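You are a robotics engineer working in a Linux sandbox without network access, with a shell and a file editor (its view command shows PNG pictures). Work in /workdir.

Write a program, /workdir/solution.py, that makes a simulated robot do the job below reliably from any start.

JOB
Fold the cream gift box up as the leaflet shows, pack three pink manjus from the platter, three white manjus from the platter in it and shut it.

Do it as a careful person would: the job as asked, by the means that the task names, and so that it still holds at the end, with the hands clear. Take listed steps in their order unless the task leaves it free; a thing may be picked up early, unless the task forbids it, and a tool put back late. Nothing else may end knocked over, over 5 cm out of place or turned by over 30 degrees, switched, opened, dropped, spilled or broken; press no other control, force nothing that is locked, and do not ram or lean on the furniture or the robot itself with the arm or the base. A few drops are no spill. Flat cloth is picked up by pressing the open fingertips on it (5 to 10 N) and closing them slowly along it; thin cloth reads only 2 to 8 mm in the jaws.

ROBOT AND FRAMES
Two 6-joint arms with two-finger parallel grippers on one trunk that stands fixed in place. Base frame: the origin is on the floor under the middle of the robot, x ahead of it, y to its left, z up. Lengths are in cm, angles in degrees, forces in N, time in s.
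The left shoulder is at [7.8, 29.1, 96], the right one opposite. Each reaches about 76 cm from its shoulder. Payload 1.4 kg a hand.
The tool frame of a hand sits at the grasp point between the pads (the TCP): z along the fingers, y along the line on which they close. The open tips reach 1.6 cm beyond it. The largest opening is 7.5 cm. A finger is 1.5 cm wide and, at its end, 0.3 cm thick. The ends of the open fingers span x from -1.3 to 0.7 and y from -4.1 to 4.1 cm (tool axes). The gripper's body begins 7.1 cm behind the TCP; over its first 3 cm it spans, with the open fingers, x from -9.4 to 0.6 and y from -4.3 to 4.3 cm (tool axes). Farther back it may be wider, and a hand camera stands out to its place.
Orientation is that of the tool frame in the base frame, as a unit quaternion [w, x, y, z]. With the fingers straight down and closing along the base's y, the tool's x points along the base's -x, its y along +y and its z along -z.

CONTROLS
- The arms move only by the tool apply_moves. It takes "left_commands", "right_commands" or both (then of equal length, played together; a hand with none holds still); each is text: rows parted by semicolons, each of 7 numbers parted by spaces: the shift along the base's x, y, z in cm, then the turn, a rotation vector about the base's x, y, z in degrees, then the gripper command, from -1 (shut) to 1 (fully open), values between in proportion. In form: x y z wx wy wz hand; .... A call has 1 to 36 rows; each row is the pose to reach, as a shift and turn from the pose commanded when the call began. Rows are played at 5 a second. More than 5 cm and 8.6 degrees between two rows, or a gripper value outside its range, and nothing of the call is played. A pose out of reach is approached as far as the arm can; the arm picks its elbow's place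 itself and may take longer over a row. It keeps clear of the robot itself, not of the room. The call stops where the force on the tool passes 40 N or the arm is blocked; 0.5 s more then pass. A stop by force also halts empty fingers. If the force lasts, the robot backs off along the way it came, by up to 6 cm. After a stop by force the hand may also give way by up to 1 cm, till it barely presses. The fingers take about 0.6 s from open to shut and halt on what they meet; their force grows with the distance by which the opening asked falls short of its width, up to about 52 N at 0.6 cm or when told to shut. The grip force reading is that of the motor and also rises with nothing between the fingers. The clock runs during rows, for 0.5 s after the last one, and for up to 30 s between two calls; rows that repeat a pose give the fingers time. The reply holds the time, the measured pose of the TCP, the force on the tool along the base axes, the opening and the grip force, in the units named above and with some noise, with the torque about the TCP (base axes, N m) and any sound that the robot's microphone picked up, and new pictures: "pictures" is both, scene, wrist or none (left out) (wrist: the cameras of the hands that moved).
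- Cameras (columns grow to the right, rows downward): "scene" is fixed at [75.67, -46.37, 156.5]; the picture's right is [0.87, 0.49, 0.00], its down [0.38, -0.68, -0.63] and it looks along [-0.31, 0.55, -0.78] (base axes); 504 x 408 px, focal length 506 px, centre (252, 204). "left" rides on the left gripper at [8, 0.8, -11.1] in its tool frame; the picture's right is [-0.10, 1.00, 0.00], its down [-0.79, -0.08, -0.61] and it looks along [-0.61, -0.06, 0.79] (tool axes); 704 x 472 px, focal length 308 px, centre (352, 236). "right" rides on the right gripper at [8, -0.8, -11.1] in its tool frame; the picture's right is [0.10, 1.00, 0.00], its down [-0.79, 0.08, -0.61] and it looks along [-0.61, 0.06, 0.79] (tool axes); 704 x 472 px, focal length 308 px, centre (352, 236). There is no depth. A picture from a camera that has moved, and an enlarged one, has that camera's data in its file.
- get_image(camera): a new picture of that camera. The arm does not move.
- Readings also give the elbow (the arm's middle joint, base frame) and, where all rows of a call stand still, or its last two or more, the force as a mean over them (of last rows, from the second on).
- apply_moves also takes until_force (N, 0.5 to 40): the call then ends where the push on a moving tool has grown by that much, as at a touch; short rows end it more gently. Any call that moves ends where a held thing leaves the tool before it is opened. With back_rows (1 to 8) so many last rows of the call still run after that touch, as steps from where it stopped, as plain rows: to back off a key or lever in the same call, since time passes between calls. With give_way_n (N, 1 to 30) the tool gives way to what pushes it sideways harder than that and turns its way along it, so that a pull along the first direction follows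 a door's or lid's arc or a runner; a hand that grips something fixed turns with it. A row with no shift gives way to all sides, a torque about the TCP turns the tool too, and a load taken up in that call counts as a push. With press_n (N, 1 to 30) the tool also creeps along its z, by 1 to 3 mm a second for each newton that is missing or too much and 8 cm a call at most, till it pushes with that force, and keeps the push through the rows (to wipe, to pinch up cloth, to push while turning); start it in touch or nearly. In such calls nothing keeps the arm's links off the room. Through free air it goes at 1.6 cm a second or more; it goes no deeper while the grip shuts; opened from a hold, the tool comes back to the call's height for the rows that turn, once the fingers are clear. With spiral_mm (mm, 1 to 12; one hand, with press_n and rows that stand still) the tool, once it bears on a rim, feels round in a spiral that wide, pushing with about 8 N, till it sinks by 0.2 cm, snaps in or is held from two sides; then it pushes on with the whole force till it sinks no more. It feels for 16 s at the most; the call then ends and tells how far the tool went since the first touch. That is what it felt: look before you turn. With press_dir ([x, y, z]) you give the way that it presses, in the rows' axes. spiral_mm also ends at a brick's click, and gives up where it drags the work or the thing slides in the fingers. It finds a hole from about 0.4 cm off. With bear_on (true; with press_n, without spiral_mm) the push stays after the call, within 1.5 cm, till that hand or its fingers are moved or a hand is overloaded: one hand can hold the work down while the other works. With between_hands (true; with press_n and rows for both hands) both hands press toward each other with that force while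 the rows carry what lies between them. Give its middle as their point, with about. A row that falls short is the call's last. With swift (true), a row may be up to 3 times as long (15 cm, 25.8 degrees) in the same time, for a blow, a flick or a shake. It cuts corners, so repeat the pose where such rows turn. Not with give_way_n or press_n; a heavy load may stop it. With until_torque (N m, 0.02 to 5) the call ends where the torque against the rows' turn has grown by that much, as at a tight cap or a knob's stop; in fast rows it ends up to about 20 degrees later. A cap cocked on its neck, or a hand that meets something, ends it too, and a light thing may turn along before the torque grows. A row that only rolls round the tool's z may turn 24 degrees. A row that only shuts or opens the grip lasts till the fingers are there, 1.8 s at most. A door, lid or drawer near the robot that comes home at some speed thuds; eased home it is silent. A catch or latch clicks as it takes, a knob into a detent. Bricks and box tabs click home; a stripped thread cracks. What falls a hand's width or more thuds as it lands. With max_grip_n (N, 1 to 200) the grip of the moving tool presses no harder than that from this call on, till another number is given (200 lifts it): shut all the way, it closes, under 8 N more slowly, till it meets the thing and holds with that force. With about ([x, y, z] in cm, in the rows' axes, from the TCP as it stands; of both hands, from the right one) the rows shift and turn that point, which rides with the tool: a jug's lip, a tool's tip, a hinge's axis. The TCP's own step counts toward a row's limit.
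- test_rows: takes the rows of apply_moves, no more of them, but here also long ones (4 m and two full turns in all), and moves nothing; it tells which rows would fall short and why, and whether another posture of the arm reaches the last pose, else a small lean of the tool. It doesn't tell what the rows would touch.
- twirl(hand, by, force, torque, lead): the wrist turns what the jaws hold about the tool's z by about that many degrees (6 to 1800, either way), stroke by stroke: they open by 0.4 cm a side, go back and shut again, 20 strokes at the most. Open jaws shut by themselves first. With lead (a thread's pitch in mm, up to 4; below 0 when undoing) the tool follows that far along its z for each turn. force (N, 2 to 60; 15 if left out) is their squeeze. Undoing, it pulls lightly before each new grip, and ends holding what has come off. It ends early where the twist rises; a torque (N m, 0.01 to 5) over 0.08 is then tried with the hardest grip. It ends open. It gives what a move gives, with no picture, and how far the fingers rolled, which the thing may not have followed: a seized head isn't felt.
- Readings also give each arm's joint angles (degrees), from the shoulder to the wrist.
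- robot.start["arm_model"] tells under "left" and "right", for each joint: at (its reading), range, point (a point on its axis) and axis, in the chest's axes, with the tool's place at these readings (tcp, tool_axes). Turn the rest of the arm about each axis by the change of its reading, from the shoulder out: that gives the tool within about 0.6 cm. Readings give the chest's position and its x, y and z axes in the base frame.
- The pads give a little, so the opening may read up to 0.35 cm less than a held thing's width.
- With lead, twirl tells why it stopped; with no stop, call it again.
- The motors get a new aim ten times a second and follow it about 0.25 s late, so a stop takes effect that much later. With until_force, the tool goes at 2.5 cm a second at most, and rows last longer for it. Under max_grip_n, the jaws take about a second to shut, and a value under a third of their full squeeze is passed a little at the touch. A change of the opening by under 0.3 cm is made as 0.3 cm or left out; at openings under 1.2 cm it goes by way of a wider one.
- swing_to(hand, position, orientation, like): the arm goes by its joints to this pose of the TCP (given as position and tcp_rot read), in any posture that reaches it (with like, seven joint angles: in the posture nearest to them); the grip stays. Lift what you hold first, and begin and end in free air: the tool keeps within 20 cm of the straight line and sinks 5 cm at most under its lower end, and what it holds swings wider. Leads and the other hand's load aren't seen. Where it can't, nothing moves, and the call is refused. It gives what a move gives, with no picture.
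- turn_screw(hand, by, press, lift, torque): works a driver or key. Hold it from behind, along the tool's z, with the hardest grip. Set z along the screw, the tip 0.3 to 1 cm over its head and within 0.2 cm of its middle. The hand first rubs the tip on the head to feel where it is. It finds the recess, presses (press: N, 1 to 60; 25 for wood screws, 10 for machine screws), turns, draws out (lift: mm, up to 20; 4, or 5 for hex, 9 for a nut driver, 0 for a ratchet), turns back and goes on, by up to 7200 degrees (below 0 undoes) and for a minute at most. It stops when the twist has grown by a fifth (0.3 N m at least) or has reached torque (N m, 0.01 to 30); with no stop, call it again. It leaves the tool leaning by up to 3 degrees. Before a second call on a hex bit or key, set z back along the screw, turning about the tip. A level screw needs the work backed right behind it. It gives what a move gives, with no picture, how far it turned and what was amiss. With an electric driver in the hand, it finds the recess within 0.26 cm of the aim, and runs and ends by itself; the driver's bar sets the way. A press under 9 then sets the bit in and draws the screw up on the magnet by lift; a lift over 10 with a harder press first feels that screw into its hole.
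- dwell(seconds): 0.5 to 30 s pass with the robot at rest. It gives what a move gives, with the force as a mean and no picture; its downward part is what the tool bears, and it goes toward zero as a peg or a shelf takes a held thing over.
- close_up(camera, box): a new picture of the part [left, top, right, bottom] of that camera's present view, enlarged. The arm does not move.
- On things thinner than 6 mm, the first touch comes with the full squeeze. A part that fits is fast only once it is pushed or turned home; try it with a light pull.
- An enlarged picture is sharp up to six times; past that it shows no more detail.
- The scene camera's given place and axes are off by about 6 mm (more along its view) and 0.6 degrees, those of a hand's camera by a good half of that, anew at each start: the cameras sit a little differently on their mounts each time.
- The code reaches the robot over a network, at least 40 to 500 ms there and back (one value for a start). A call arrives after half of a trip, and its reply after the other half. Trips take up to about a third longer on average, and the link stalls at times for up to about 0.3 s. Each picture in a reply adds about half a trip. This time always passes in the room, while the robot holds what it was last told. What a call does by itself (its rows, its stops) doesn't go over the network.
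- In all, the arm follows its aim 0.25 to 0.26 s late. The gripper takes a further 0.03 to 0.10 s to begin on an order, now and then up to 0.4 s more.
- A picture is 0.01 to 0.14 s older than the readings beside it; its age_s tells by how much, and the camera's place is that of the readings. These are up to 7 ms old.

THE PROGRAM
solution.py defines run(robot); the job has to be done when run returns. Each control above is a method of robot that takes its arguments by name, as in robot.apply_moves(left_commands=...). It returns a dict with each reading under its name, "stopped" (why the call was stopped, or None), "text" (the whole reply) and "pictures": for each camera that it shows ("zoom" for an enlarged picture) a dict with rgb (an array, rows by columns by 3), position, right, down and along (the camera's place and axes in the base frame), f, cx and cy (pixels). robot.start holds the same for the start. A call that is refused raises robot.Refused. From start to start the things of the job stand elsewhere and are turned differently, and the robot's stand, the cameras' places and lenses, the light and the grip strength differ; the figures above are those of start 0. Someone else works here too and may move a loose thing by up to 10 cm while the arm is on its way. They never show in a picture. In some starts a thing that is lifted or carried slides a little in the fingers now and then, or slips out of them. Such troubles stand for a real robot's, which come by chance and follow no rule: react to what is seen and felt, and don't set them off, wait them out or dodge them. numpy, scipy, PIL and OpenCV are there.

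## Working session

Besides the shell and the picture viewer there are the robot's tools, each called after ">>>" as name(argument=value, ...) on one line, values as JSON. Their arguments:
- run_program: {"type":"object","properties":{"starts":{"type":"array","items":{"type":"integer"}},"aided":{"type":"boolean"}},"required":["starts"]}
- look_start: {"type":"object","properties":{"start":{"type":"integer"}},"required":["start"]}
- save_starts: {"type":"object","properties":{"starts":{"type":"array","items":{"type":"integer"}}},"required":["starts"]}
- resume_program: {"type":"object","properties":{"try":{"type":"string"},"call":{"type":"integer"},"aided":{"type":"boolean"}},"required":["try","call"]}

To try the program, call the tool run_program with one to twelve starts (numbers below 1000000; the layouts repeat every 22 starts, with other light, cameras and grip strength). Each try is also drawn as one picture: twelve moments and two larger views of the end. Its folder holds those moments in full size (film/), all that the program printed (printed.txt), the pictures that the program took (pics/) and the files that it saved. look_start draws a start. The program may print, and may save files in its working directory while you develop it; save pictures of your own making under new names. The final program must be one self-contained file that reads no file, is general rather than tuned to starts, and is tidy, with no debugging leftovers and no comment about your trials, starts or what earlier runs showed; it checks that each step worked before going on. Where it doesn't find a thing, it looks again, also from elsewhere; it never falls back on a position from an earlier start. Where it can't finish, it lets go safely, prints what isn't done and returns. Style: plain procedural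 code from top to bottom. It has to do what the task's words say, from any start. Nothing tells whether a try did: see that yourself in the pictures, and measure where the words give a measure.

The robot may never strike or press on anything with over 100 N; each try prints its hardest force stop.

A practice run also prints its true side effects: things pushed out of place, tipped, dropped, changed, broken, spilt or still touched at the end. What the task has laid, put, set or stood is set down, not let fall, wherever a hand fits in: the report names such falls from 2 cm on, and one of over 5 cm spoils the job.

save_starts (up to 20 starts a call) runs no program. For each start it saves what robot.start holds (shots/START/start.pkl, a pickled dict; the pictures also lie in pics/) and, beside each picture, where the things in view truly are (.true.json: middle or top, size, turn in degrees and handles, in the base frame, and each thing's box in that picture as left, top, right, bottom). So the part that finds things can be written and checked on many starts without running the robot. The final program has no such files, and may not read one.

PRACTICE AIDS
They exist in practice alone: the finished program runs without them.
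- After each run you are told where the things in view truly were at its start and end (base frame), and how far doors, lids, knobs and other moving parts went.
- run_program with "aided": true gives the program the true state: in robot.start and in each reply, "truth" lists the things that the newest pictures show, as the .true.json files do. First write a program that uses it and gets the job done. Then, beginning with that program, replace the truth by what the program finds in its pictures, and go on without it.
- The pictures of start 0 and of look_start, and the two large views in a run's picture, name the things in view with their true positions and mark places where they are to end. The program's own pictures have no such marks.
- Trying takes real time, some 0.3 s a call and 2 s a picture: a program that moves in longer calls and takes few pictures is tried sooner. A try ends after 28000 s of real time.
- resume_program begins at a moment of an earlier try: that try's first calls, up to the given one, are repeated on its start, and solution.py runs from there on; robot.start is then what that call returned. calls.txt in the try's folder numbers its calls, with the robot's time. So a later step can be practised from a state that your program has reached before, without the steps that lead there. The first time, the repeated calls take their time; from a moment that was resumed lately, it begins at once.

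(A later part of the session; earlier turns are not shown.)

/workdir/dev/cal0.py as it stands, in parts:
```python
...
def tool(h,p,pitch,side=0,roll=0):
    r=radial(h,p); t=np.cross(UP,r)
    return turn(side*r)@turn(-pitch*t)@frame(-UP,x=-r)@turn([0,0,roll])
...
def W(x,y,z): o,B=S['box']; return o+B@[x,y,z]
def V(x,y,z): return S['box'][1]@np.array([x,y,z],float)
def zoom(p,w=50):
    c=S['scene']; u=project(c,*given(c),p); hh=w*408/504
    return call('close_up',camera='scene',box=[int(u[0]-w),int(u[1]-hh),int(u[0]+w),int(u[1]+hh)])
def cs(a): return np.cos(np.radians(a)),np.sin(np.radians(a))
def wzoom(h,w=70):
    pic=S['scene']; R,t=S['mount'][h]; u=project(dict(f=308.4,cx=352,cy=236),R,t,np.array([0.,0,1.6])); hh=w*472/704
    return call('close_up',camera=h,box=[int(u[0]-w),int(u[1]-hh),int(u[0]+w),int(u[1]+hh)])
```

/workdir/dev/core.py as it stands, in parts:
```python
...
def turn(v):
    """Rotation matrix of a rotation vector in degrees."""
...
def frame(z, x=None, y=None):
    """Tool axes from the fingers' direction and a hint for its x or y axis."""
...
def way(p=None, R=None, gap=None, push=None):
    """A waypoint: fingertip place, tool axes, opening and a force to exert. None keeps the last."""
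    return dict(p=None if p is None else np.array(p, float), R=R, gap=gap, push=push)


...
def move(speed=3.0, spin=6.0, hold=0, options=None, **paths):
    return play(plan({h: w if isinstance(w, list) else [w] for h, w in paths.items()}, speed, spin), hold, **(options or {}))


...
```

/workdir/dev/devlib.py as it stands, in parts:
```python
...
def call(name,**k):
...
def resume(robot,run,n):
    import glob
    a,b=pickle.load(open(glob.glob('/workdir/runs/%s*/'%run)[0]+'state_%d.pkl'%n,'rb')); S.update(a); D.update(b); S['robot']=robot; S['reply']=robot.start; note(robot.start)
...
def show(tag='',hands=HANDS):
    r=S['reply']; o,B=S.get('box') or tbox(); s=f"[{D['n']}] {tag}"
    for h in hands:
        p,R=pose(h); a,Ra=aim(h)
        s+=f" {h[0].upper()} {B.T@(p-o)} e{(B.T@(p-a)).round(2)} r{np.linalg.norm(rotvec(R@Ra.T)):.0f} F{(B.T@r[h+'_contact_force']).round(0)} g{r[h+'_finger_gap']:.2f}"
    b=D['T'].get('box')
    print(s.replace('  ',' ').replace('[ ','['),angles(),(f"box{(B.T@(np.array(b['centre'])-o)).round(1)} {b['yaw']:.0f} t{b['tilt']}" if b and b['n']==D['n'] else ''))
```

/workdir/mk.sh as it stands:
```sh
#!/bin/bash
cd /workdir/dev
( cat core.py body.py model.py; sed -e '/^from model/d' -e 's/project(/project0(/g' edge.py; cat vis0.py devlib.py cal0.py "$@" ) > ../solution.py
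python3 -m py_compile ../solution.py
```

```bash
cd /workdir/dev; cat core.py body.py model.py
```

```text
import numpy as np
import cv2
from scipy.ndimage import map_coordinates
from scipy.optimize import least_squares
from scipy.spatial.transform import Rotation

HANDS = ('left', 'right')
JOINTS = [0, 1, 3, 4, 5, 6]
CHEST = np.array([0.0, 0.0, 96.0])
LAG = np.array([0.33, 0.8, 0.45, 0.35, 0.45, 0.3])
STIFFNESS = np.array([80.0, 80.0, 80.0, 10.0, 10.0, 10.0])
TIP = np.array([0.0, 0.0, 1.6])
UP = np.array([0.0, 0.0, 1.0])
S = {}


class Trouble(Exception):
    """A step that could not be done."""


# ---------------------------------------------------------------- geometry

def unit(v):
    v = np.array(v, float)
    return v / np.linalg.norm(v)


def turn(v):
    """Rotation matrix of a rotation vector in degrees."""
    x, y, z = np.radians(v)
    a = np.sqrt(x * x + y * y + z * z)
    if a < 1e-15:
        return np.eye(3)
    K = np.array([[0, -z, y], [z, 0, -x], [-y, x, 0]]) / a
    return np.eye(3) + np.sin(a) * K + (1 - np.cos(a)) * K @ K


def rotvec(R):
    return np.degrees(Rotation.from_matrix(R).as_rotvec())


def frame(z, x=None, y=None):
    """Tool axes from the fingers' direction and a hint for its x or y axis."""
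    z = unit(z)
    if x is not None:
        x = unit(np.array(x, float) - z * (z @ x))
        return np.c_[x, np.cross(z, x), z]
    y = unit(np.array(y, float) - z * (z @ y))
    return np.c_[np.cross(y, z), y, z]


# ---------------------------------------------------------------- arm model

def chain(h, q):
    """Nominal TCP, tool axes, joint points and joint axes at the angles q."""
    m = S['arm'][h]
    R, t, P, A = np.eye(3), CHEST, np.empty((6, 3)), np.empty((6, 3))
    for j in range(6):
        P[j], A[j] = R @ m['point'][j] + t, R @ m['axis'][j]
        R = R @ turn(m['axis'][j] * (q[j] - m['at'][j]))
        t = P[j] - R @ m['point'][j]
    return R @ m['tcp'] + t, R @ m['axes'], P, A


def gravity_torques(O, P, A):
    centres = np.array([(P[1] + P[2]) / 2, (P[2] + P[3]) / 2, P[3], P[4], P[5] + 4 * O[:, 2]])
    weights = np.triu(np.ones((6, 6)))[:, 1:] * [0.137, 0.098, 0.044, 0.039, 0.088]
    arms = weights @ centres - weights.sum(1)[:, None] * P
    return arms[:, 0] * A[:, 1] - arms[:, 1] * A[:, 0]


def true_chain(h, q, cal=None):
    """As chain, with the joint offsets, the sag and the mounting found by calibration."""
    c = S['cal'][h] if cal is None else cal
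    _, O, P, A = chain(h, q)
    T, O, P, A = chain(h, q + c[0:6] + c[6:12] * gravity_torques(O, P, A))
    R, pivot = turn(c[12:15]), np.array([40.0, 15.0, 72.0])
    shift = pivot + c[15:18] - R @ pivot
    return R @ (T + O @ c[18:21]) + shift, R @ O, P @ R.T + shift, A @ R.T


def solve(h, p, R, q, model=true_chain, rounds=40):
    """Joint angles for a TCP pose, and how far they fall short of it."""
    lo, hi = S['arm'][h]['range']
    for _ in range(rounds):
        T, O, P, A = model(h, q)
        e = np.r_[p - T, 20 * np.radians(rotvec(R @ O.T))]
        if np.abs(e).max() < 0.005:
            break
        J = np.r_[np.cross(A, T - P).T, 20 * A.T]
        d = np.degrees(np.linalg.solve(J.T @ J + 0.3 * np.eye(6), J.T @ e))
        q = np.clip(q + d * min(1, 25 / np.abs(d).max()), lo + 1.5, hi - 1.5)
    return q, np.abs(e).max()


def reading(h):
    r = S['reply']
    w, x, y, z = r[h + '_tcp_rot']
    return np.array(r[h + '_position'], float), Rotation.from_quat([x, y, z, w]).as_matrix()


def joints(h):
    """Measured joint angles, with the play of the first joint taken off."""
    q = np.array(S['reply'][h + '_joint angles'])[JOINTS]
    q[0] -= 0.16 * np.tanh((S['sent'][h][0] - q[0]) / 0.1)
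    return q


def pose(h):
    """Where the middle between the fingertips truly is, and the tool's axes."""
    T, O = true_chain(h, joints(h))[:2]
    return T + O @ TIP, O


# ---------------------------------------------------------------- motion

def begin(robot):
    S.update(robot=robot, reply=robot.start, arm={}, cal={}, sent={}, command={}, aim={}, grip={}, lag={}, mount={})
    for h in HANDS:
        m = robot.start['arm_model'][h]
        part = {k: np.array(m[k], float)[JOINTS] for k in ('at', 'point', 'axis', 'range')}
        S['arm'][h] = dict(at=part['at'], point=part['point'], axis=[unit(a) for a in part['axis']],
                           range=part['range'].T, tcp=np.array(m['tcp']),
                           axes=Rotation.from_matrix(np.array(m['tool_axes']).T).as_matrix())
        S['cal'][h] = CAL_MEAN.copy()
        S['grip'][h] = 7.5
        restart(h)


def restart(h):
    """Take the measured pose as the commanded one, as the robot does at a stop."""
    S['sent'][h] = np.array(S['reply'][h + '_joint angles'])[JOINTS]
    S['command'][h] = chain(h, S['sent'][h])[:2]
    S['aim'][h] = S['sent'][h].copy()
    S['lag'][h] = np.zeros(6)


def call(name, **arguments):
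    reply = getattr(S['robot'], name)(**arguments)
    if 'left_position' in reply:
        S['reply'] = reply
    return reply


def aim(h):
    """The fingertip pose that the hand was last sent to."""
    T, O = true_chain(h, S['aim'][h])[:2]
    return T + O @ TIP, O


def way(p=None, R=None, gap=None, push=None):
    """A waypoint: fingertip place, tool axes, opening and a force to exert. None keeps the last."""
    return dict(p=None if p is None else np.array(p, float), R=R, gap=gap, push=push)


def plan(paths, speed=3.0, spin=6.0):
    """Rows of joint angles, opening and force that lead through the waypoints of each hand."""
    rows = {h: [] for h in paths}
    last = {h: (*aim(h), S['grip'][h], S.get('push', {}).get(h, np.zeros(3)), S['aim'][h]) for h in paths}
    for i in range(max(len(v) for v in paths.values())):
        goal, n = {}, 1
        for h, path in paths.items():
            w = path[i] if i < len(path) else way()
            goal[h] = [old if w[k] is None else w[k] for k, old in zip(('p', 'R', 'gap', 'push'), last[h])]
            n = max(n, np.linalg.norm(goal[h][0] - last[h][0]) / speed,
                    np.linalg.norm(rotvec(goal[h][1] @ last[h][1].T)) / spin,
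                    np.linalg.norm(np.subtract(goal[h][3], last[h][3])) / 2.0)
        n = int(np.ceil(n - 1e-3))
        for h in paths:
            p0, R0, gap0, push0, q = last[h]
            p1, R1, gap1, push1 = goal[h]
            for f in np.arange(1, n + 1) / n:
                R = turn(f * rotvec(R1 @ R0.T)) @ R0
                q, short = solve(h, p0 + f * (p1 - p0) - R @ TIP, R, q)
                if short > 0.3:
                    raise Trouble('the %s hand cannot reach %s' % (h, np.round(p1, 1)))
                rows[h].append((q, gap0 + f * (gap1 - gap0), push0 + f * (np.array(push1) - push0)))
            last[h] = (p1, R1, gap1, np.array(push1, float), q)
    return rows


def play(rows, hold=0, **options):
    """Send planned rows, leading each joint by its friction and by the force it is to exert."""
    rows = {h: r + r[-1:] * hold for h, r in rows.items()}
    for first in range(0, len(next(iter(rows.values()))), 36):
        commands = {}
        for h in rows:
            lines, (p0, R0) = [], S['command'][h]
            for q, gap, push in rows[h][first:first + 36]:
                S['lag'][h] = np.clip(S['lag'][h] + 4 * (q - S['aim'][h]), -LAG, LAG)
                T, O, P, A = chain(h, q)
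                torque = np.cross(A, T + O @ TIP - P) @ push / 100
                lo, hi = S['arm'][h]['range']
                S['sent'][h] = np.clip(q + S['lag'][h] + np.degrees(torque / STIFFNESS), lo + 0.3, hi - 0.3)
                S['aim'][h], S['grip'][h] = q, gap
                S.setdefault('push', {})[h] = push
                S['command'][h] = p, R = chain(h, S['sent'][h])[:2]
                lines.append(' '.join('%.3f' % v for v in (*(p - p0), *rotvec(R @ R0.T), np.clip(gap / 3.75 - 1, -1, 1))))
            commands[h + '_commands'] = '; '.join(lines)
        reply = call('apply_moves', pictures='none', **commands, **options)
        if reply['stopped'] or 'out of reach' in reply['text']:
            for h in rows:
                restart(h)
                S['push'][h] = np.zeros(3)
            return reply['stopped'] or 'out of reach'
    return None


def move(speed=3.0, spin=6.0, hold=0, options=None, **paths):
    return play(plan({h: w if isinstance(w, list) else [w] for h, w in paths.items()}, speed, spin), hold, **(options or {}))


# ---------------------------------------------------------------- calibration
# joint offsets, sag per N m, base turn and shift, tool shift, camera turn and shift
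CAL_MEAN = np.r_[np.zeros(6), 0, 0.05, 0.03, 0.52, 0.6, 0, 0, -0.9, 0, 0, 0, 0.3, np.zeros(9)]
CAL_SPREAD = np.r_[1, 1, 1, 1.5, 1.5, 4, 1e-3, 0.02, 0.04, 0.1, 0.3, 1e-3, [0.6] * 3, [0.8] * 3, [0.1] * 3, [0.35] * 3, [0.35] * 3]


def camera_pose(h, q, cal=None):
    c = S['cal'][h] if cal is None else cal
    T, O = true_chain(h, q, c)[:2]
    R, t = S['mount'][h]
    return O @ turn(c[21:24]) @ R, T + O @ (t + c[24:27])

# ---------------------------------------------------------------- clearance
FINGER = np.array([(0.45, 1.45, 0.11), (-0.4, 1.45, 0.11), (0.3, 0, 0.25), (-1.7, 0, 0.25), (0.25, -1.3, 0.37),
                   (-1.3, -1.3, 0.37), (-2.8, -1.3, 0.37), (0, -3, 0.7), (-2, -3, 0.7), (-3.9, -3, 0.7),
                   (-0.5, -5.9, 1.2), (-2.5, -5.5, 1.2), (-4.5, -5.1, 1.2), (-6.5, -5.7, 1.1), (-8.5, -6.2, 1.0)])
HOUSING = np.array([(x, y, -8.2, 1.3) for x in (-0.5, -3, -5.7, -8.3) for y in (-3.2, -1.1, 1.1, 3.2)]
                   + [(-4.4, 0, z, 3.0) for z in (-11, -14, -17, -20)] + [(-7.8, 0, -10.3, 1.4)]
                   + [(x, 0, -12.3, 0.8) for x in (0, 2, 4, 6)] + [(8.7, 0, -12.2, 1.9)])


def spheres(h, q, gap):
    """The hand and the arm as balls: centres and radii, the fingers first."""
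    T, O, P, A = true_chain(h, q)
    x, z, r = FINGER.T
    local = np.r_[np.c_[x, gap / 2 + r, z], np.c_[x, -gap / 2 - r, z], HOUSING[:, :3]]
    outward = unit(np.cross(O[:, 2], np.cross(P[4] - P[5], O[:, 2])))
    links = [P[4] + 2 * outward, P[3]] + [P[3] + f * (P[2] - P[3]) for f in (0.25, 0.5, 0.75, 1)]
    return np.r_[T + local @ O.T, links], np.r_[r, r, HOUSING[:, 3], 3.8, 4.0, 4.5, 4.5, 5, 5]


def box_distance(points, centre, half):
    return np.linalg.norm(np.maximum(np.abs(points - centre) - half, 0), axis=-1)


def bar_clearance(centres, radii):
    return (box_distance(centres, [4, 0, 83.9], [12, 42, 2.4]) - radii).min()
import numpy as np
# name: (parent, hinge point, hinge axis, outline) in flat blank coordinates
def mirror(P): return [(-x,y) for x,y in P][::-1]
EAR=[(10.45,7.35),(15.0,7.35),(15.0,11.25),(14.0,13.2),(10.45,13.2)]
WING=[(9.75,13.35),(10.55,13.65),(11.75,14.55),(13.05,16.3),(13.95,18.15),(13.95,24.75),(9.75,26.35)]
PANELS={
 'base':(None,None,None,[(-10.15,-7.65),(10.15,-7.65),(10.15,7.65),(-10.15,7.65)]),
 'rs':('base',(10.15,0),(0,-1),[(10.15,-7.35),(15.2,-7.35),(15.2,7.35),(10.15,7.35)]),
 'ls':('base',(-10.15,0),(0,1),mirror([(10.15,-7.35),(15.2,-7.35),(15.2,7.35),(10.15,7.35)])),
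 'rbe':('rs',(0,7.33),(1,0),EAR),
 'lbe':('ls',(0,7.33),(1,0),mirror(EAR)),
 'rfe':('rs',(0,-7.33),(-1,0),[(x,-y) for x,y in EAR][::-1]),
 'lfe':('ls',(0,-7.33),(-1,0),[(-x,-y) for x,y in EAR]),
 'fw':('base',(0,-7.65),(-1,0),[(-10.25,-12.75),(10.25,-12.75),(10.25,-7.65),(-10.25,-7.65)]),
 'wt':('fw',(0,-12.75),(-1,0),[(-9.85,-13.44),(9.85,-13.44),(9.85,-12.75),(-9.85,-12.75)]),
 'iw':('wt',(0,-13.44),(-1,0),[(-9.55,-18.22),(-7.2,-18.22),(-7.2,-18.52),(-3.95,-18.52),(-3.95,-18.22),(3.95,-18.22),(3.95,-18.52),(7.2,-18.52),(7.2,-18.22),(9.55,-18.22),(9.85,-13.44),(-9.85,-13.44)]),
 'bw':('base',(0,7.65),(1,0),[(-10.15,7.65),(10.15,7.65),(10.15,12.78),(-10.15,12.78)]),
 'l':('bw',(0,12.78),(1,0),[(-9.75,12.78),(9.75,12.78),(9.75,27.1),(-9.75,27.1)]),
 'rlw':('l',(9.75,0),(0,-1),WING),
 'llw':('l',(-9.75,0),(0,1),mirror(WING)),
 'lf':('l',(0,27.1),(1,0),[(-9.2,27.1),(9.2,27.1),(8.05,31.35),(-8.05,31.35)]),
}
SLOTS=[[(3.75,-7.15),(7.4,-7.15),(7.4,-6.69),(3.75,-6.69)],[(-3.75,-7.15),(-7.4,-7.15),(-7.4,-6.69),(-3.75,-6.69)]]
```

```bash
cd /workdir/dev; cat edge.py vis0.py devlib.py cal0.py e3.py dry.py
```

```text
import numpy as np,cv2
from scipy.spatial.transform import Rotation as Rot
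from scipy.ndimage import map_coordinates
from model import *
def outline(step=0.5):
    polys=[np.array(v[3],float) for v in PANELS.values()]; P=[];N=[]
    def inside(p): return any(cv2.pointPolygonTest(q.astype(np.float32),(float(p[0]),float(p[1])),False)>=0 for q in polys)
    for k,q in enumerate(polys+[np.array(s) for s in SLOTS]):
        slot=k>=len(polys)
        area=np.sum(q[:,0]*np.roll(q[:,1],-1)-q[:,1]*np.roll(q[:,0],-1))
        for a,b in zip(q,np.roll(q,-1,0)):
            L=np.linalg.norm(b-a); t=(b-a)/L; n=np.array([t[1],-t[0]])*np.sign(area)*(-1 if slot else 1)
            m=int(L/step)
            for f in (np.arange(m)+0.5)/max(m,1):
                p=a+(b-a)*f
                if slot or not inside(p+0.1*n): P.append([*p,0]);N.append([*n,0])
    return np.array(P),np.array(N)
OP,ON=outline()
def camR(c): return np.c_[c['right'],c['down'],c['along']]
def project(c,Rc,tc,P):
    d=(P-tc)@Rc; z=np.maximum(d[:,2],1); return np.c_[c['cx']+c['f']*d[:,0]/z,c['cy']+c['f']*d[:,1]/z],d[:,2]
def fit(c,Rc,tc,P=OP,N=ON,ranges=(30,20,12,8,5,3,3),prior=None):
    """Rc,tc: camera pose in the box frame"""
    B=cv2.GaussianBlur(c['rgb'][...,2].astype(np.float32),(0,0),0.8); H,W=B.shape
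    dark=cv2.dilate(cv2.morphologyEx((c['rgb'].max(2)<95).astype(np.uint8),cv2.MORPH_OPEN,np.ones((9,9))),np.ones((7,7)))
    for r in ranges:
        u,z=project(c,Rc,tc,P); t=project(c,Rc,tc,P+0.1*np.cross([0,0,1],N))[0]-u
        n=np.c_[t[:,1],-t[:,0]]; n/=np.linalg.norm(n,axis=1)[:,None]+1e-9; n*=np.sign(((project(c,Rc,tc,P+0.1*N)[0]-u)*n).sum(1))[:,None]
        ok=(z>5)&(u[:,0]>2)&(u[:,0]<W-2)&(u[:,1]>2)&(u[:,1]<H-2)
        s=np.arange(-r-2,r+2.01,0.5); X=u[:,None]+s[None,:,None]*n[:,None]-0.5
        I=map_coordinates(B,[X[...,1],X[...,0]],order=1,mode='nearest'); D=map_coordinates(dark,[X[...,1],X[...,0]],order=0,mode='nearest')
        G=(I[:,:-4]-I[:,4:])*(D[:,2:-2]==0); s2=s[2:-2]
        k=np.argmax(np.minimum(G,25)*np.exp(-0.5*(s2/r)**2)+0.1*G,1).clip(1,len(s2)-2); i=np.arange(len(k))
        for _ in range(3): k=(k+(G[i,k+1]>G[i,k]).astype(int)-(G[i,k-1]>G[i,k])).clip(1,len(s2)-2)
        g=G[i,k]; den=G[i,k-1]+G[i,k+1]-2*g; off=s2[k]+0.5*np.clip(0.5*(G[i,k-1]-G[i,k+1])/np.where(den<0,den,-1),-1,1)
        ok&=g>6; tgt=u+off[:,None]*n
        for it in range(4):
            def res(x): return ((project(c,Rot.from_rotvec(x[:3]).as_matrix()@Rc,tc+x[3:],P[ok])[0]-tgt[ok])*n[ok]).sum(1)
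            e=res(np.zeros(6)); Jm=np.stack([(res(np.eye(6)[j]*1e-4)-e)/1e-4 for j in range(6)],1)
            w=1/(1+(e/max(0.6,r/4))**2)
            x=-np.linalg.solve(Jm.T@(w[:,None]*Jm)+np.diag([1,1,1,.01,.01,.01])*r*r*30,Jm.T@(w*e))
            Rc=Rot.from_rotvec(x[:3]).as_matrix()@Rc; tc=tc+x[3:]
    return Rc,tc,e,ok

# ---------------------------------------------------------------- seeing (first version)
def project(pic, R, t, P):
    d = (P - t) @ R
    z = np.maximum(d[..., 2:], 1)
    return pic['f'] * d[..., :2] / z + [pic['cx'], pic['cy']]

def given(pic):
    return Rotation.from_matrix(np.c_[pic['right'], pic['down'], pic['along']]).as_matrix(), np.array(pic['position'], float)

def fingertip_pixel(red, guess):
    x0, y0 = int(guess[0]) - 25, int(guess[1]) - 25
    g = cv2.GaussianBlur(red.astype(np.float32), (0, 0), 0.7)[y0:y0 + 60, x0:x0 + 50]
    lo, hi = np.percentile(g[45:], 15), np.median(g[:8])
    dark = np.clip((hi - g) / (hi - lo), 0, 1)
    _, labels = cv2.connectedComponents(cv2.morphologyEx((dark > 0.5).astype(np.uint8), cv2.MORPH_OPEN, np.ones((3, 3))))
    ys, xs = np.nonzero(labels == np.bincount(labels[-1][labels[-1] > 0]).argmax())
    top = ys.min()
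    column = xs[ys <= top + 2].mean()
    profile = map_coordinates(dark, [np.arange(top - 3, top + 3), np.full(6, column)], order=1)
    return np.array([x0 + column + 0.5, y0 + top + 3 - np.clip(profile / profile[-1], 0, 1).sum()])

FINGERTIPS = np.array([[0.58, -3.96, 1.58], [0.58, 3.96, 1.58]])

def calibrate(h, views):
    """views: (joint angles, picture, camera axes, camera place)"""
    pic = views[0][1]
    R, t = S['mount'][h]
    red = np.max([v[1]['rgb'][..., 0] for v in views], 0)
    seen = np.array([fingertip_pixel(red, u) for u in project(pic, R, t, FINGERTIPS)])
    def residuals(x):
        c = CAL_MEAN + x * CAL_SPREAD
        out = [x, (project(pic, turn(c[21:24]) @ R, t + c[24:27], FINGERTIPS) - seen).ravel() / 0.5]
        for q, _, Rc, tc in views:
            Rm, tm = camera_pose(h, q, c)
            lever = 22 * Rc[:, 2]
            out += [rotvec(Rm @ Rc.T) / 0.15, (tm + Rm @ Rc.T @ lever - tc - lever) / 0.05]
        return np.concatenate(out)
    fit = least_squares(residuals, (S['cal'][h] - CAL_MEAN) / CAL_SPREAD, loss='soft_l1', f_scale=2.5, max_nfev=15)
    S['cal'][h] = CAL_MEAN + fit.x * CAL_SPREAD
    return fit.fun, seen - project(pic, R, t, FINGERTIPS)

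# ======== dev helpers
import pickle, os
from PIL import Image
np.set_printoptions(precision=2, suppress=True, linewidth=200)
D={'n':0,'T':{},'log':[]}
_call=call
def note(r):
    t=r.get('truth')
    if t:
        for x in t:
            k=x['name'].replace('cream gift box','').strip() or 'box'
            if 'now' in x: k=''.join(w[0] for w in k.split())
            D['T'][k]=dict(x,n=D['n'])
        D['manju']=[x for x in t if 'manju' in x['name']]
def call(name,**k):
    r=_call(name,**k); D['n']+=1; note(r)
    if name not in ('close_up','get_image'):
        for l in r['text'].split('\n'):
            if l and not l.startswith(('clock','left_','right_','chest','left joints allow','right joints allow','stops so far')): print('   #',D['n'],l[:260])
        D['log'].append(({h:S['sent'][h].copy() for h in HANDS},{a:b for a,b in r.items() if a not in('pictures','text','truth')}))
    try: pickle.dump(({a:b for a,b in S.items() if a not in('robot','reply')},{a:b for a,b in D.items() if a!='log'}),open('state_%d.pkl'%D['n'],'wb'))
    except Exception as e: print('pickle',e)
    return r
def resume(robot,run,n):
    import glob
    a,b=pickle.load(open(glob.glob('/workdir/runs/%s*/'%run)[0]+'state_%d.pkl'%n,'rb')); S.update(a); D.update(b); S['robot']=robot; S['reply']=robot.start; note(robot.start)
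def tbox():
    b=D['T']['box']; return np.array([b['centre'][0],b['centre'][1],72.0]),turn([0,0,b['yaw']])
def angles():
    return ' '.join(f"{k}={v['now']:.0f}" for k,v in D['T'].items() if 'now' in v and v['n']==D['n'])
def show(tag='',hands=HANDS):
    r=S['reply']; o,B=S.get('box') or tbox(); s=f"[{D['n']}] {tag}"
    for h in hands:
        p,R=pose(h); a,Ra=aim(h)
        s+=f" {h[0].upper()} {B.T@(p-o)} e{(B.T@(p-a)).round(2)} r{np.linalg.norm(rotvec(R@Ra.T)):.0f} F{(B.T@r[h+'_contact_force']).round(0)} g{r[h+'_finger_gap']:.2f}"
    b=D['T'].get('box')
    print(s.replace('  ',' ').replace('[ ','['),angles(),(f"box{(B.T@(np.array(b['centre'])-o)).round(1)} {b['yaw']:.0f} t{b['tilt']}" if b and b['n']==D['n'] else ''))

def solve_any(h,p,R):
    return solve(h,p-R@TIP,R,S['arm'][h]['at'].copy(),rounds=80)
def radial(h,p):
    r=np.array(p)-[6,30 if h=='left' else -30,0]; r[2]=0; return unit(r)
def tool(h,p,pitch,side=0,roll=0):
    r=radial(h,p); t=np.cross(UP,r)
    return turn(side*r)@turn(-pitch*t)@frame(-UP,x=-r)@turn([0,0,roll])
PARK={'left':[30,46,88],'right':[30,-32,88]}
def park(h): return way(PARK[h],tool(h,PARK[h],15))
def dev_calibrate():
    o,B=tbox(); S['box']=(o,B); top=o+[0,0,0.3]
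    move(left=way([31,aim('left')[0][1]+4,93],tool('left',[31,20,0],15)),right=park('right'))
    for h in HANDS:
        V=[];M=[]
        for pitch,side,roll,dx,dy in ((10,0,0,0,0),(30,20,45,-4,0),(45,0,0,3,3),(30,-20,-45,0,-3),(20,10,-10,5,0)):
            tg=o+B@[dx,dy-(4 if h=='right' else 0),0]; R=tool(h,tg,pitch,side,roll); p=tg+[0,0,10]
            d=R@unit([-0.35,0,0.93]); cam=R@[8,0,-12.7]; p=tg+d*(10+cam[2])/d[2]-cam
            while solve_any(h,p+3*radial(h,p),R)[1]>0.1: p=p-radial(h,p)
            move(hold=1,**{h:way(p,R)}); pic=call('get_image',camera=h)['pictures'][h]
            Rc,tc=given(pic); T,O=chain(h,np.array(S['reply'][h+'_joint angles'])[JOINTS])[:2]; M.append(np.r_[rotvec(O.T@Rc),O.T@(tc-T)])
            Rc,tc,e,ok=fit(pic,B.T@Rc,B.T@(tc-top),ranges=(40,30,20,20,12,8,5,3,3))
            if (np.abs(e)<1).mean()>0.7: V.append((joints(h),pic,B@Rc,top+B@tc))
        m=np.mean(M,0); S['mount'][h]=(turn(m[:3]),m[3:]); f,tp=calibrate(h,V)
        print(h,len(V),f[31:].reshape(-1,6).std(0),f[27:31],S['cal'][h])
        move(**{h:park(h)})
    call('get_image',camera='scene')
def W(x,y,z): o,B=S['box']; return o+B@[x,y,z]
def V(x,y,z): return S['box'][1]@np.array([x,y,z],float)
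def zoom(p,w=50):
    c=S['scene']; u=project(c,*given(c),p); hh=w*408/504
    return call('close_up',camera='scene',box=[int(u[0]-w),int(u[1]-hh),int(u[0]+w),int(u[1]+hh)])
def cs(a): return np.cos(np.radians(a)),np.sin(np.radians(a))
def wzoom(h,w=70):
    pic=S['scene']; R,t=S['mount'][h]; u=project(dict(f=308.4,cx=352,cy=236),R,t,np.array([0.,0,1.6])); hh=w*472/704
    return call('close_up',camera=h,box=[int(u[0]-w),int(u[1]-hh),int(u[0]+w),int(u[1]+hh)])
def run(robot):
    resume(robot,'010',24)
    Rl=tool('left',W(0,0,0),20); Rr=turn(V(0,25,0))@frame(V(0,0.6,-1),x=V(0,-1,0)); g=2.0
    sg=np.sign(-Rr[2,1]); off=Rr@[0.6,sg*(g/2+0.1),0]
    print(S['box'][1].T@off)
    move(left=way(W(0,0,6),Rl,0),right=way(W(16,-3,6)-off,Rr,g))
    move(left=way(W(0,0,0.6)),right=way(W(15.9,-3,0.7)-off),speed=1.5)
    move(left=way(push=[0,0,-10]),right=way(W(15.7,-3,0.05)-off,push=[0,0,-1.5]),speed=0.5); show(); wzoom('right')
    move(right=way(W(15.3,-3,0.05)-off,push=V(-5,0,-2)),speed=0.5); show('in',['right']); wzoom('right')
    for a in (0,5,10,15,20,30,45):
        c,s=cs(a)
        move(right=way(W(10.15+5.15*c,-3,0.05+5.15*s)-off,push=V(-5*c,0,-5*s)),speed=0.3); show(a,['right'])
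        if a in (5,15,30): wzoom('right')
    zoom(W(15,0,0),35)
    move(right=way(W(18,-3,2)-off,push=[0,0,0])); show('off',['right'])
    call('dwell',seconds=5); show('5s',['right'])
    call('dwell',seconds=20); show('25s',['right'])
    pickle.dump(D['log'],open('log.pkl','wb'))
"""dry run: python3 dry.py [start]  (solution.py with a perfect kinematic robot)"""
import sys,os,pickle,json,numpy as np,types
os.makedirs('/tmp/dry',exist_ok=True); os.chdir('/tmp/dry')
G={}; exec(compile(open('/workdir/solution.py').read(),'solution.py','exec'),G); S=G['S']
k=int(sys.argv[1]) if len(sys.argv)>1 else 0
st=pickle.load(open(f'/workdir/shots/{k}/start.pkl','rb'))
st['truth']=sum([json.load(open(f'/workdir/shots/{k}/pics/000_{c}.true.json'))['things'] for c in ('scene',)],[])
class Fake:
    start=st; Refused=RuntimeError
    def reply(s):
        r={a:b for a,b in st.items() if a not in('truth',)}; r['text']=''
        for h in G['HANDS']:
            q=S['aim'][h]; r[h+'_joint angles']=list(np.insert(q,2,0)); r[h+'_finger_gap']=S['grip'][h]
        return r
    def __getattr__(s,n): return lambda **k: s.reply()
_play=G['play']
def play(rows,*a,**k):
    worst={}
    n=len(next(iter(rows.values())))
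    for i in range(n):
        sp={h:G['spheres'](h,*(rows[h][i][:2] if h in rows else (S['aim'][h],S['grip'][h]))) for h in G['HANDS']}
        d={'arms':(np.linalg.norm(sp['left'][0][:,None]-sp['right'][0],axis=2)-sp['left'][1][:,None]-sp['right'][1]).min()}
        for h in rows:
            c,r=sp[h]; d['bar '+h]=G['bar_clearance'](c,r); d['table '+h]=(c[:,2]-r-72)[np.r_[4:15,19:len(r)]].min()+1
            lo,hi=S['arm'][h]['range']; d['joint '+h]=np.minimum(rows[h][i][0]-lo,hi-rows[h][i][0]).min()/3
        for a_,b in d.items(): worst[a_]=min(worst.get(a_,99),b)
    bad={a_:round(float(b),1) for a_,b in worst.items() if b<1.5}
    if bad: print('  !! call',G['D']['n']+1,bad)
    return _play(rows,*a,**k)
G['play']=play
if '-v' not in sys.argv: G['show']=lambda *a,**k:None
G['DRY']=True
G['run'](Fake()); print('dry ok',G['D']['n'])
```

View /workdir/start0/pics/000_scene.png

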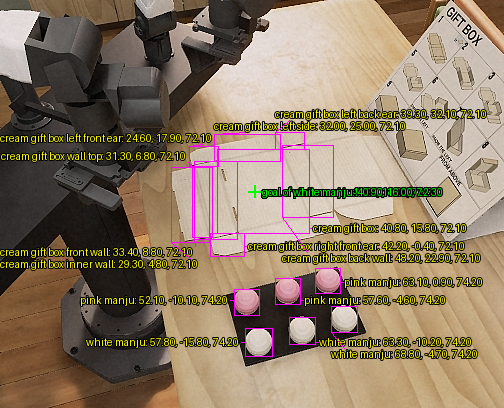

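```bash
cd /workdir; ls runs/003_start2 runs/003_start2/pics runs/014_start0 runs/014_start0/pics view; cat runs/014_start0/printed.txt; cat start0/pics/000_scene.true.json 2>/dev/null | head -100; cat shots/0/pics/000_scene.true.json
```

```text
runs/003_start2:
calls.txt
film
film.png
pics
printed.txt
solution.py

runs/003_start2/pics:
000_left.json
000_left.png
000_right.json
000_right.png
000_scene.json
000_scene.png
001_zoom.json
001_zoom.png
002_zoom.json
002_zoom.png
003_zoom.json
003_zoom.png
004_zoom.json
004_zoom.png
005_zoom.json
005_zoom.png
006_zoom.json
006_zoom.png

runs/014_start0:
calls.txt
film
film.png
log.pkl
pics
printed.txt
solution.py
state_25.pkl
state_26.pkl
state_27.pkl
state_28.pkl
state_29.pkl
state_30.pkl
state_31.pkl
state_32.pkl
state_33.pkl
state_34.pkl
state_35.pkl
state_36.pkl
state_37.pkl
state_38.pkl
state_39.pkl
state_40.pkl
state_41.pkl
state_42.pkl
state_43.pkl
state_44.pkl

runs/014_start0/pics:
032_scene.json
032_scene.png
037_zoom.json
037_zoom.png
039_zoom.json
039_zoom.png
043_zoom.json
043_zoom.png
046_zoom.json
046_zoom.png
050_zoom.json
050_zoom.png
052_zoom.json
052_zoom.png

view:
a.png
s0.png
scenes0.png
scenes1.png
[ 0.87 -0.51 -0.74]
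[27] L [-0.25 -0.51 0.25] e[-0.25 -0.51 -0.35] r1 F[1. 0. 11.] g0.00 R [14.85 -2.87 0.75] e[0.02 -0.38 -0.05] r1 F[-0. -4. 6.] g1.98 fw=0 wt=-0 ls=0 rfe=0 bw=0 rs=0 rbe=0 box[0.  0.  0.1] -46 t0
[29] in R [14.26 -2.9  0.85] e[-0.17 -0.42 0.06] r1 F[4. -3. 5.] g2.02 lfe=0 fw=0 wt=-0 ls=0 rfe=0 bw=0 rs=0 rbe=0 box[-0.1 -0.   0.1] -46 t0
[31] 0 R [14.18 -2.84 0.9 ] e[-0.25 -0.35 0.1 ] r1 F[4. -4. 0.] g2.05 lfe=0 fw=0 wt=-0 ls=0 rfe=0 bw=0 rs=0 rbe=0 box[-0.1 -0.   0.1] -46 t0
[32] 5 R [14.21 -2.85 0.99] e[-0.2 -0.37 -0.26] r1 F[6. 2. -3.] g2.05 lfe=0 fw=0 wt=-0 ls=0 rfe=0 bw=0 rs=0 rbe=0 box[-0.1 -0.   0.1] -46 t0
[34] 10 R [14.23 -2.88 1.06] e[-0.13 -0.39 -0.63] r1 F[6. 2. -2.] g2.05 lfe=0 fw=0 wt=-0 ls=0 rfe=0 bw=0 rs=1 rbe=0 box[-0.1 -0.   0.1] -46 t0
[35] 15 R [14.21 -2.86 1.14] e[-0.05 -0.38 -0.99] r1 F[5. 2. -2.] g2.05 lfe=0 fw=0 wt=-0 ls=0 rfe=0 bw=0 rs=2 rbe=0 box[-0.1 -0.   0.1] -46 t0
[37] 20 R [11.11 -3.77 1.51] e[-3.01 -1.28 -1.05] r5 F[1. 2. -2.] g2.00 lfe=0 fw=0 wt=-0 ls=0 rfe=0 bw=0 rs=1 rbe=0 box[-0.1 -0.   0.1] -46 t0
[38] 30 R [10.83 -4.26 1.95] e[-2.91 -1.77 -1.42] r6 F[1. 4. -2.] g2.00 lfe=0 fw=0 wt=-0 ls=0 iw=-0 rfe=0 bw=0 rs=1 box[-0.1 -0.   0.1] -46 t0
[40] 45 R [10.72 -4.91 2.28] e[-2.2 -2.42 -2.16] r7 F[1. 1. -0.] g2.00 lfe=0 fw=0 wt=-0 ls=0 iw=-0 rfe=0 bw=0 rs=1 box[-0.1 -0.   0.1] -46 t0
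[42] off R [17.13 -2.56 2.54] e[0.  -0.08 -0.2 ] r0 F[-2. -4. 1.] g2.00 fw=0 wt=-0 ls=0 rfe=0 bw=0 rs=1 rbe=0 box[-0.1 -0.   0.1] -46 t0
[43] 5s R [17.36 -2.54 2.59] e[0.23 -0.05 -0.15] r0 F[-1. -2. 1.] g2.00 fw=0 wt=-0 ls=0 rfe=0 bw=0 rs=1 rbe=0 box[-0.1 -0.   0.1] -46 t0
[44] 25s R [17.39 -2.46 2.6 ] e[0.25 0.02 -0.14] r0 F[-1. -2. 0.] g2.00 fw=0 wt=-0 ls=0 rfe=0 bw=0 rs=1 rbe=0 box[-0.1 -0.   0.1] -46 t0
{"time_s": 0.0, "things": [{"name": "cream gift box", "centre": [40.8, 15.8, 72.1], "size": [20.3, 15.3, 0.3], "yaw": -46.0, "tilt": 0, "foot_top_z": [72.0, 72.3], "box": [217, 149, 309, 233]}, {"name": "pink manju", "centre": [63.1, 0.9, 74.2], "size": [4.6, 4.6, 2.8], "yaw": -45.0, "tilt": 0, "foot_top_z": [72.8, 75.6], "box": [315, 268, 340, 293]}, {"name": "cream gift box inside", "top": [40.9, 16.0, 72.3], "size": [17.6, 11.6], "yaw": -46.0}, {"name": "pink manju", "centre": [57.6, -4.6, 74.2], "size": [4.6, 4.6, 2.8], "yaw": -45.0, "tilt": 0, "foot_top_z": [72.8, 75.6], "box": [275, 278, 300, 304]}, {"name": "pink manju", "centre": [52.1, -10.1, 74.2], "size": [4.6, 4.6, 2.8], "yaw": -45.0, "tilt": 0, "foot_top_z": [72.8, 75.6], "box": [234, 289, 259, 315]}, {"name": "white manju", "centre": [57.8, -15.8, 74.2], "size": [4.6, 4.6, 2.8], "yaw": -45.0, "tilt": 0, "foot_top_z": [72.8, 75.6], "box": [245, 328, 272, 356]}, {"name": "white manju", "centre": [63.3, -10.2, 74.2], "size": [4.6, 4.6, 2.8], "yaw": -45.0, "tilt": 0, "foot_top_z": [72.8, 75.6], "box": [289, 317, 315, 344]}, {"name": "white manju", "centre": [68.8, -4.7, 74.2], "size": [4.6, 4.6, 2.8], "yaw": -45.0, "tilt": 0, "foot_top_z": [72.8, 75.6], "box": [331, 306, 357, 332]}, {"name": "cream gift box left front ear", "centre": [24.6, 17.9, 72.1], "handles": [[23.6, 15.6, 72.1]], "moves": "turns", "axis":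 [-0.69, 0.72, 0.0], "pivot": [26.6, 20.0, 72.1], "now": -0.0, "shut_open": [90.0, 0.0], "box": [189, 146, 218, 166]}, {"name": "cream gift box front wall", "centre": [33.4, 8.8, 72.1], "moves": "turns", "axis": [-0.69, 0.72, 0.0], "pivot": [35.2, 10.5, 72.1], "now": -0.0, "shut_open": [90.0, 0.0], "box": [194, 161, 237, 239]}, {"name": "cream gift box wall top", "centre": [31.3, 6.8, 72.1], "moves": "turns", "axis": [-0.69, 0.72, 0.0], "pivot": [31.6, 7.0, 72.1], "now": -0.0, "shut_open": [90.0, 0.0], "box": [192, 167, 212, 237]}, {"name": "cream gift box left side", "centre": [32.0, 25.0, 72.1], "moves": "turns", "axis": [0.72, 0.69, 0.0], "pivot": [33.7, 23.2, 72.1], "now": 0.0, "shut_open": [90.0, 0.0], "box": [214, 134, 280, 161]}, {"name": "cream gift box inner wall", "centre": [29.3, 4.8, 72.1], "handles": [[28.0, 3.6, 72.1]], "moves": "turns", "axis": [-0.69, 0.72, 0.0], "pivot": [31.1, 6.5, 72.1], "now": -0.0, "shut_open": [90.0, 0.0], "box": [171, 167, 209, 242]}, {"name": "cream gift box right front ear", "centre": [42.2, -0.4, 72.1], "handles": [[40.2, -1.7, 72.1]], "moves": "turns", "axis": [-0.69, 0.72, 0.0], "pivot": [44.3, 1.6, 72.1], "now": -0.0, "shut_open": [90.0, 0.0], "box": [210, 233, 244, 256]}, {"name": "cream gift box left back ear", "centre": [39.3, 32.1, 72.1], "handles": [[41.6, 32.8, 72.1]], "moves": "turns", "axis": [0.69, -0.72, 0.0], "pivot": [37.2, 30.1, 72.1], "now": 0.0, "shut_open": [90.0, 0.0], "box": [275, 132, 304, 149]}, {"name": "cream gift box back wall", "centre": [48.2, 22.9, 72.1], "moves": "turns", "axis": [0.69, -0.72, 0.0], "pivot": [46.3, 21.1, 72.1], "now": -0.0, "shut_open": [90.0, 0.0], "box": [282, 145, 333, 217]}]}
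```

```bash
cd /workdir; cat mont.py; python3 mont.py 'pics/00[1-6]_zoom.png' 3 1.0 003; cp view/a.png view/leaf.png; python3 mont.py 'pics/*zoom.png' 3 0.7 014; cat runs/003_start2/solution.py | head -30
```

```text
import sys,glob
from PIL import Image,ImageDraw
# mont.py pattern cols [scale] [run]
d=sorted(glob.glob('runs/*'))[-1] if len(sys.argv)<5 else glob.glob('runs/%s_*'%sys.argv[4])[0]
fs=sorted(sum([glob.glob(d+'/'+p) for p in sys.argv[1].split(',')],[])); cols=int(sys.argv[2]); sc=float(sys.argv[3]) if len(sys.argv)>3 else 1
ims=[Image.open(f).convert('RGB') for f in fs]
w=int(max(i.width for i in ims)*sc); h=int(max(i.height for i in ims)*sc)
W=Image.new('RGB',(w*cols,h*((len(ims)+cols-1)//cols)))
for j,(f,im) in enumerate(zip(fs,ims)):
    im=im.resize((int(im.width*sc),int(im.height*sc)),Image.LANCZOS); dr=ImageDraw.Draw(im); dr.rectangle([0,0,90,12],fill='black'); dr.text((2,0),f.split('/')[-1][:-4],fill='yellow')
    W.paste(im,((j%cols)*w,(j//cols)*h))
W.save('view/a.png'); print(d,len(fs),W.size)
runs/003_start2 6 (1512, 816)
runs/014_start0 6 (1476, 660)
from PIL import Image
def run(robot):
    r=robot.close_up(camera='scene',box=[260,0,490,215])
    r=robot.close_up(camera='scene',box=[290,10,400,100])
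    r=robot.close_up(camera='scene',box=[380,30,490,120])
    r=robot.close_up(camera='scene',box=[270,60,380,150])
    r=robot.close_up(camera='scene',box=[360,90,470,180])
    r=robot.close_up(camera='scene',box=[70,130,340,310])
    print(r['text'])
    print(dir(robot))
```

View /workdir/view/leaf.png

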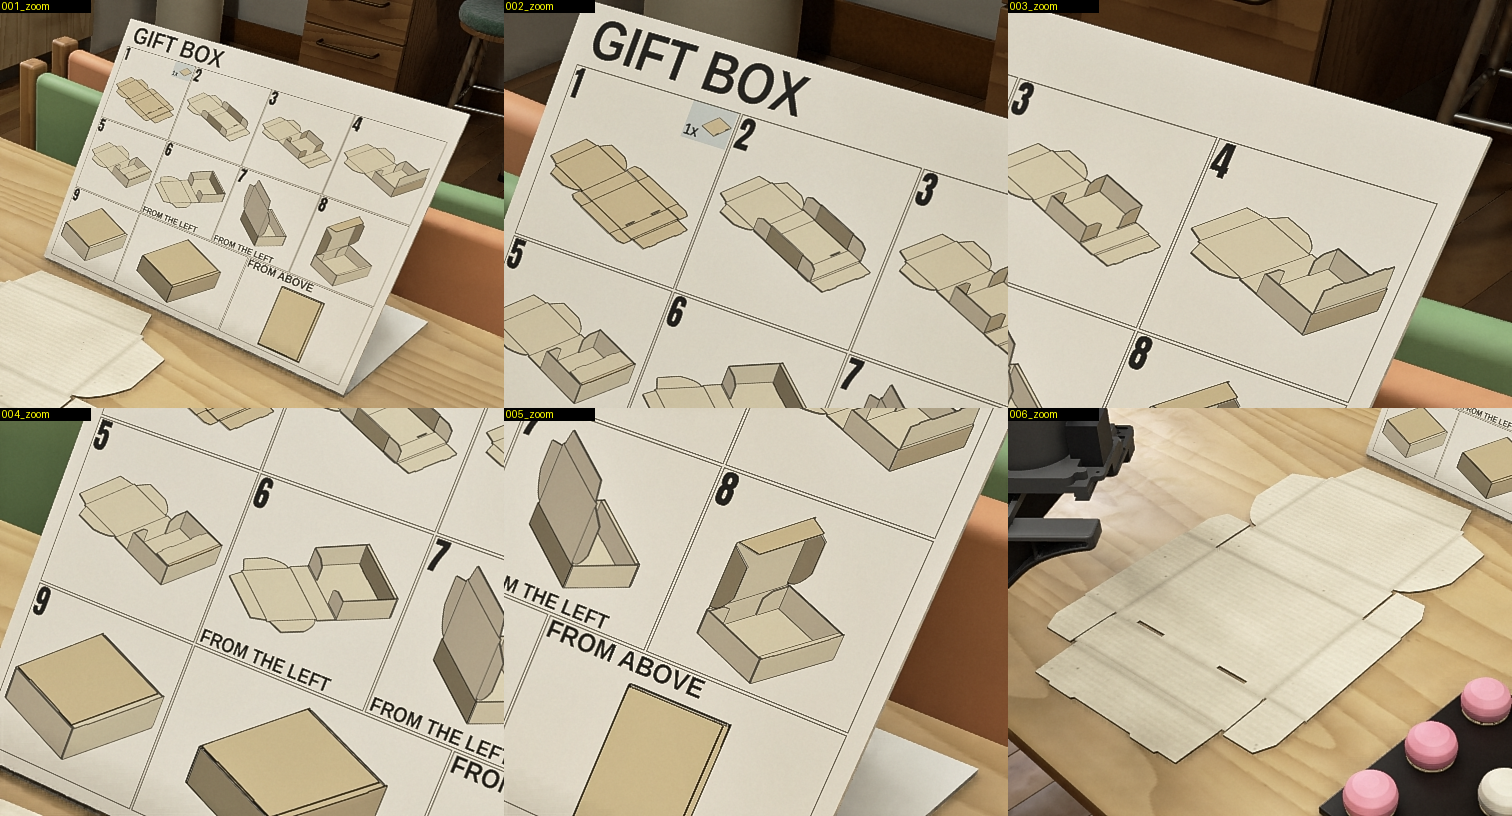

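View /workdir/view/a.png

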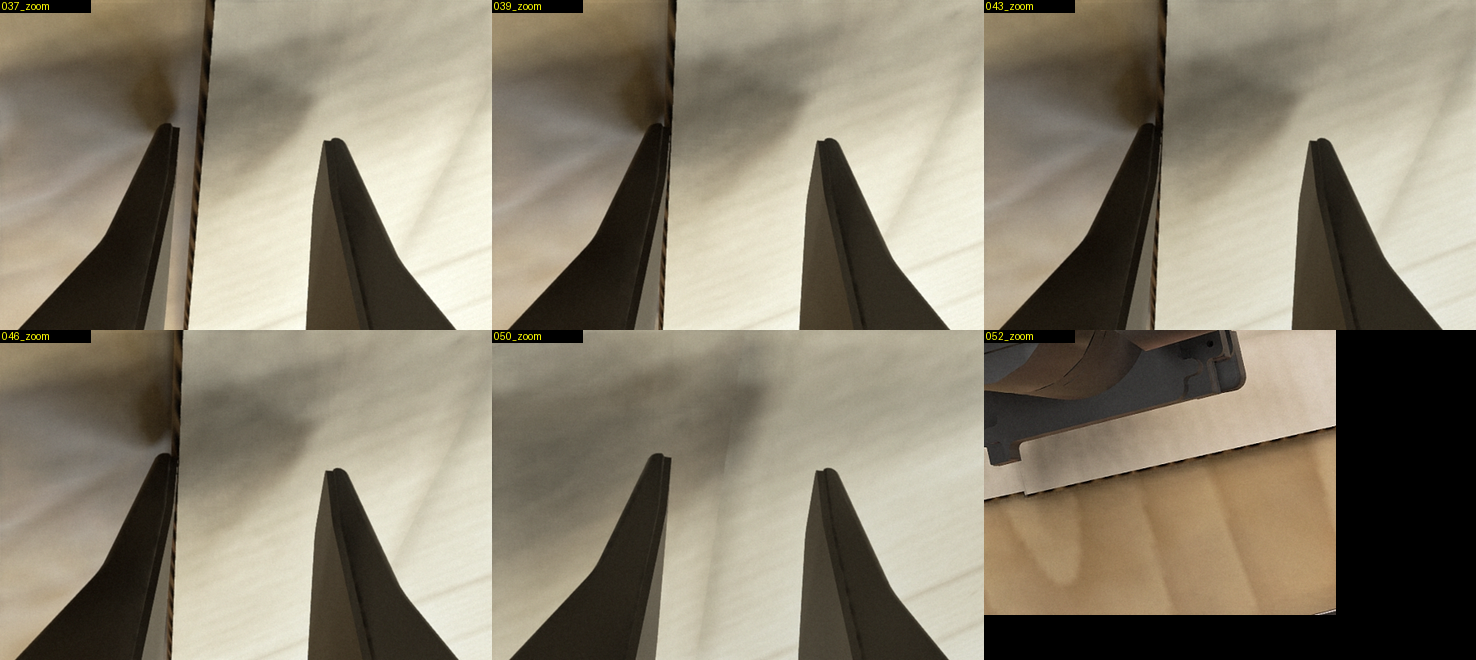

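```bash
cd /workdir; cat > dev/e4.py <<'E'
def run(robot):
    resume(robot,'010',24)
    Rl=tool('left',W(0,0,0),20); Rr=turn(V(0,15,0))@frame(V(0,0.6,-1),x=V(0,-1,0)); g=2.0
    sg=np.sign(-Rr[2,1]); off=Rr@[0.6,sg*(g/2+0.1),0]
    move(left=way(W(0,2,6),Rl,0),right=way(W(16,-3,6)-off,Rr,g))
    move(left=way(W(0,2,0.6)),right=way(W(15.9,-3,0.7)-off),speed=1.5)
    move(left=way(push=[0,0,-16]),right=way(W(15.9,-3,0.05)-off,push=[0,0,-4]),speed=0.5); show()
    move(right=[way(W(15.3,-3,0.05)-off,push=V(-5,0,-4)),way(push=V(-12,0,-3))],speed=0.5); show('in',['right']); wzoom('right')
    def arc(a,f,t=2):
        c,s=cs(a); return way(W(10.15+5.15*c,-3,0.05+5.15*s)-off,push=V(-f*c-t*s,0,-f*s+t*c))
    move(right=[arc(0,12),arc(10,12)],speed=0.6); show('10',['right']); wzoom('right')
    move(right=[arc(20,10)],speed=0.6); show('20',['right']); wzoom('right')
    move(right=[arc(30,8)],speed=0.6); show('30',['right']); wzoom('right')
    zoom(W(15,0,0),35)
    move(right=way(W(18,-3,2)-off,push=[0,0,0])); show('off',['right'])
    call('dwell',seconds=20); show('20s',['right'])
E
./mk.sh e4.py; cd dev; python3 dry.py 0
```

```text
dry ok 38
```

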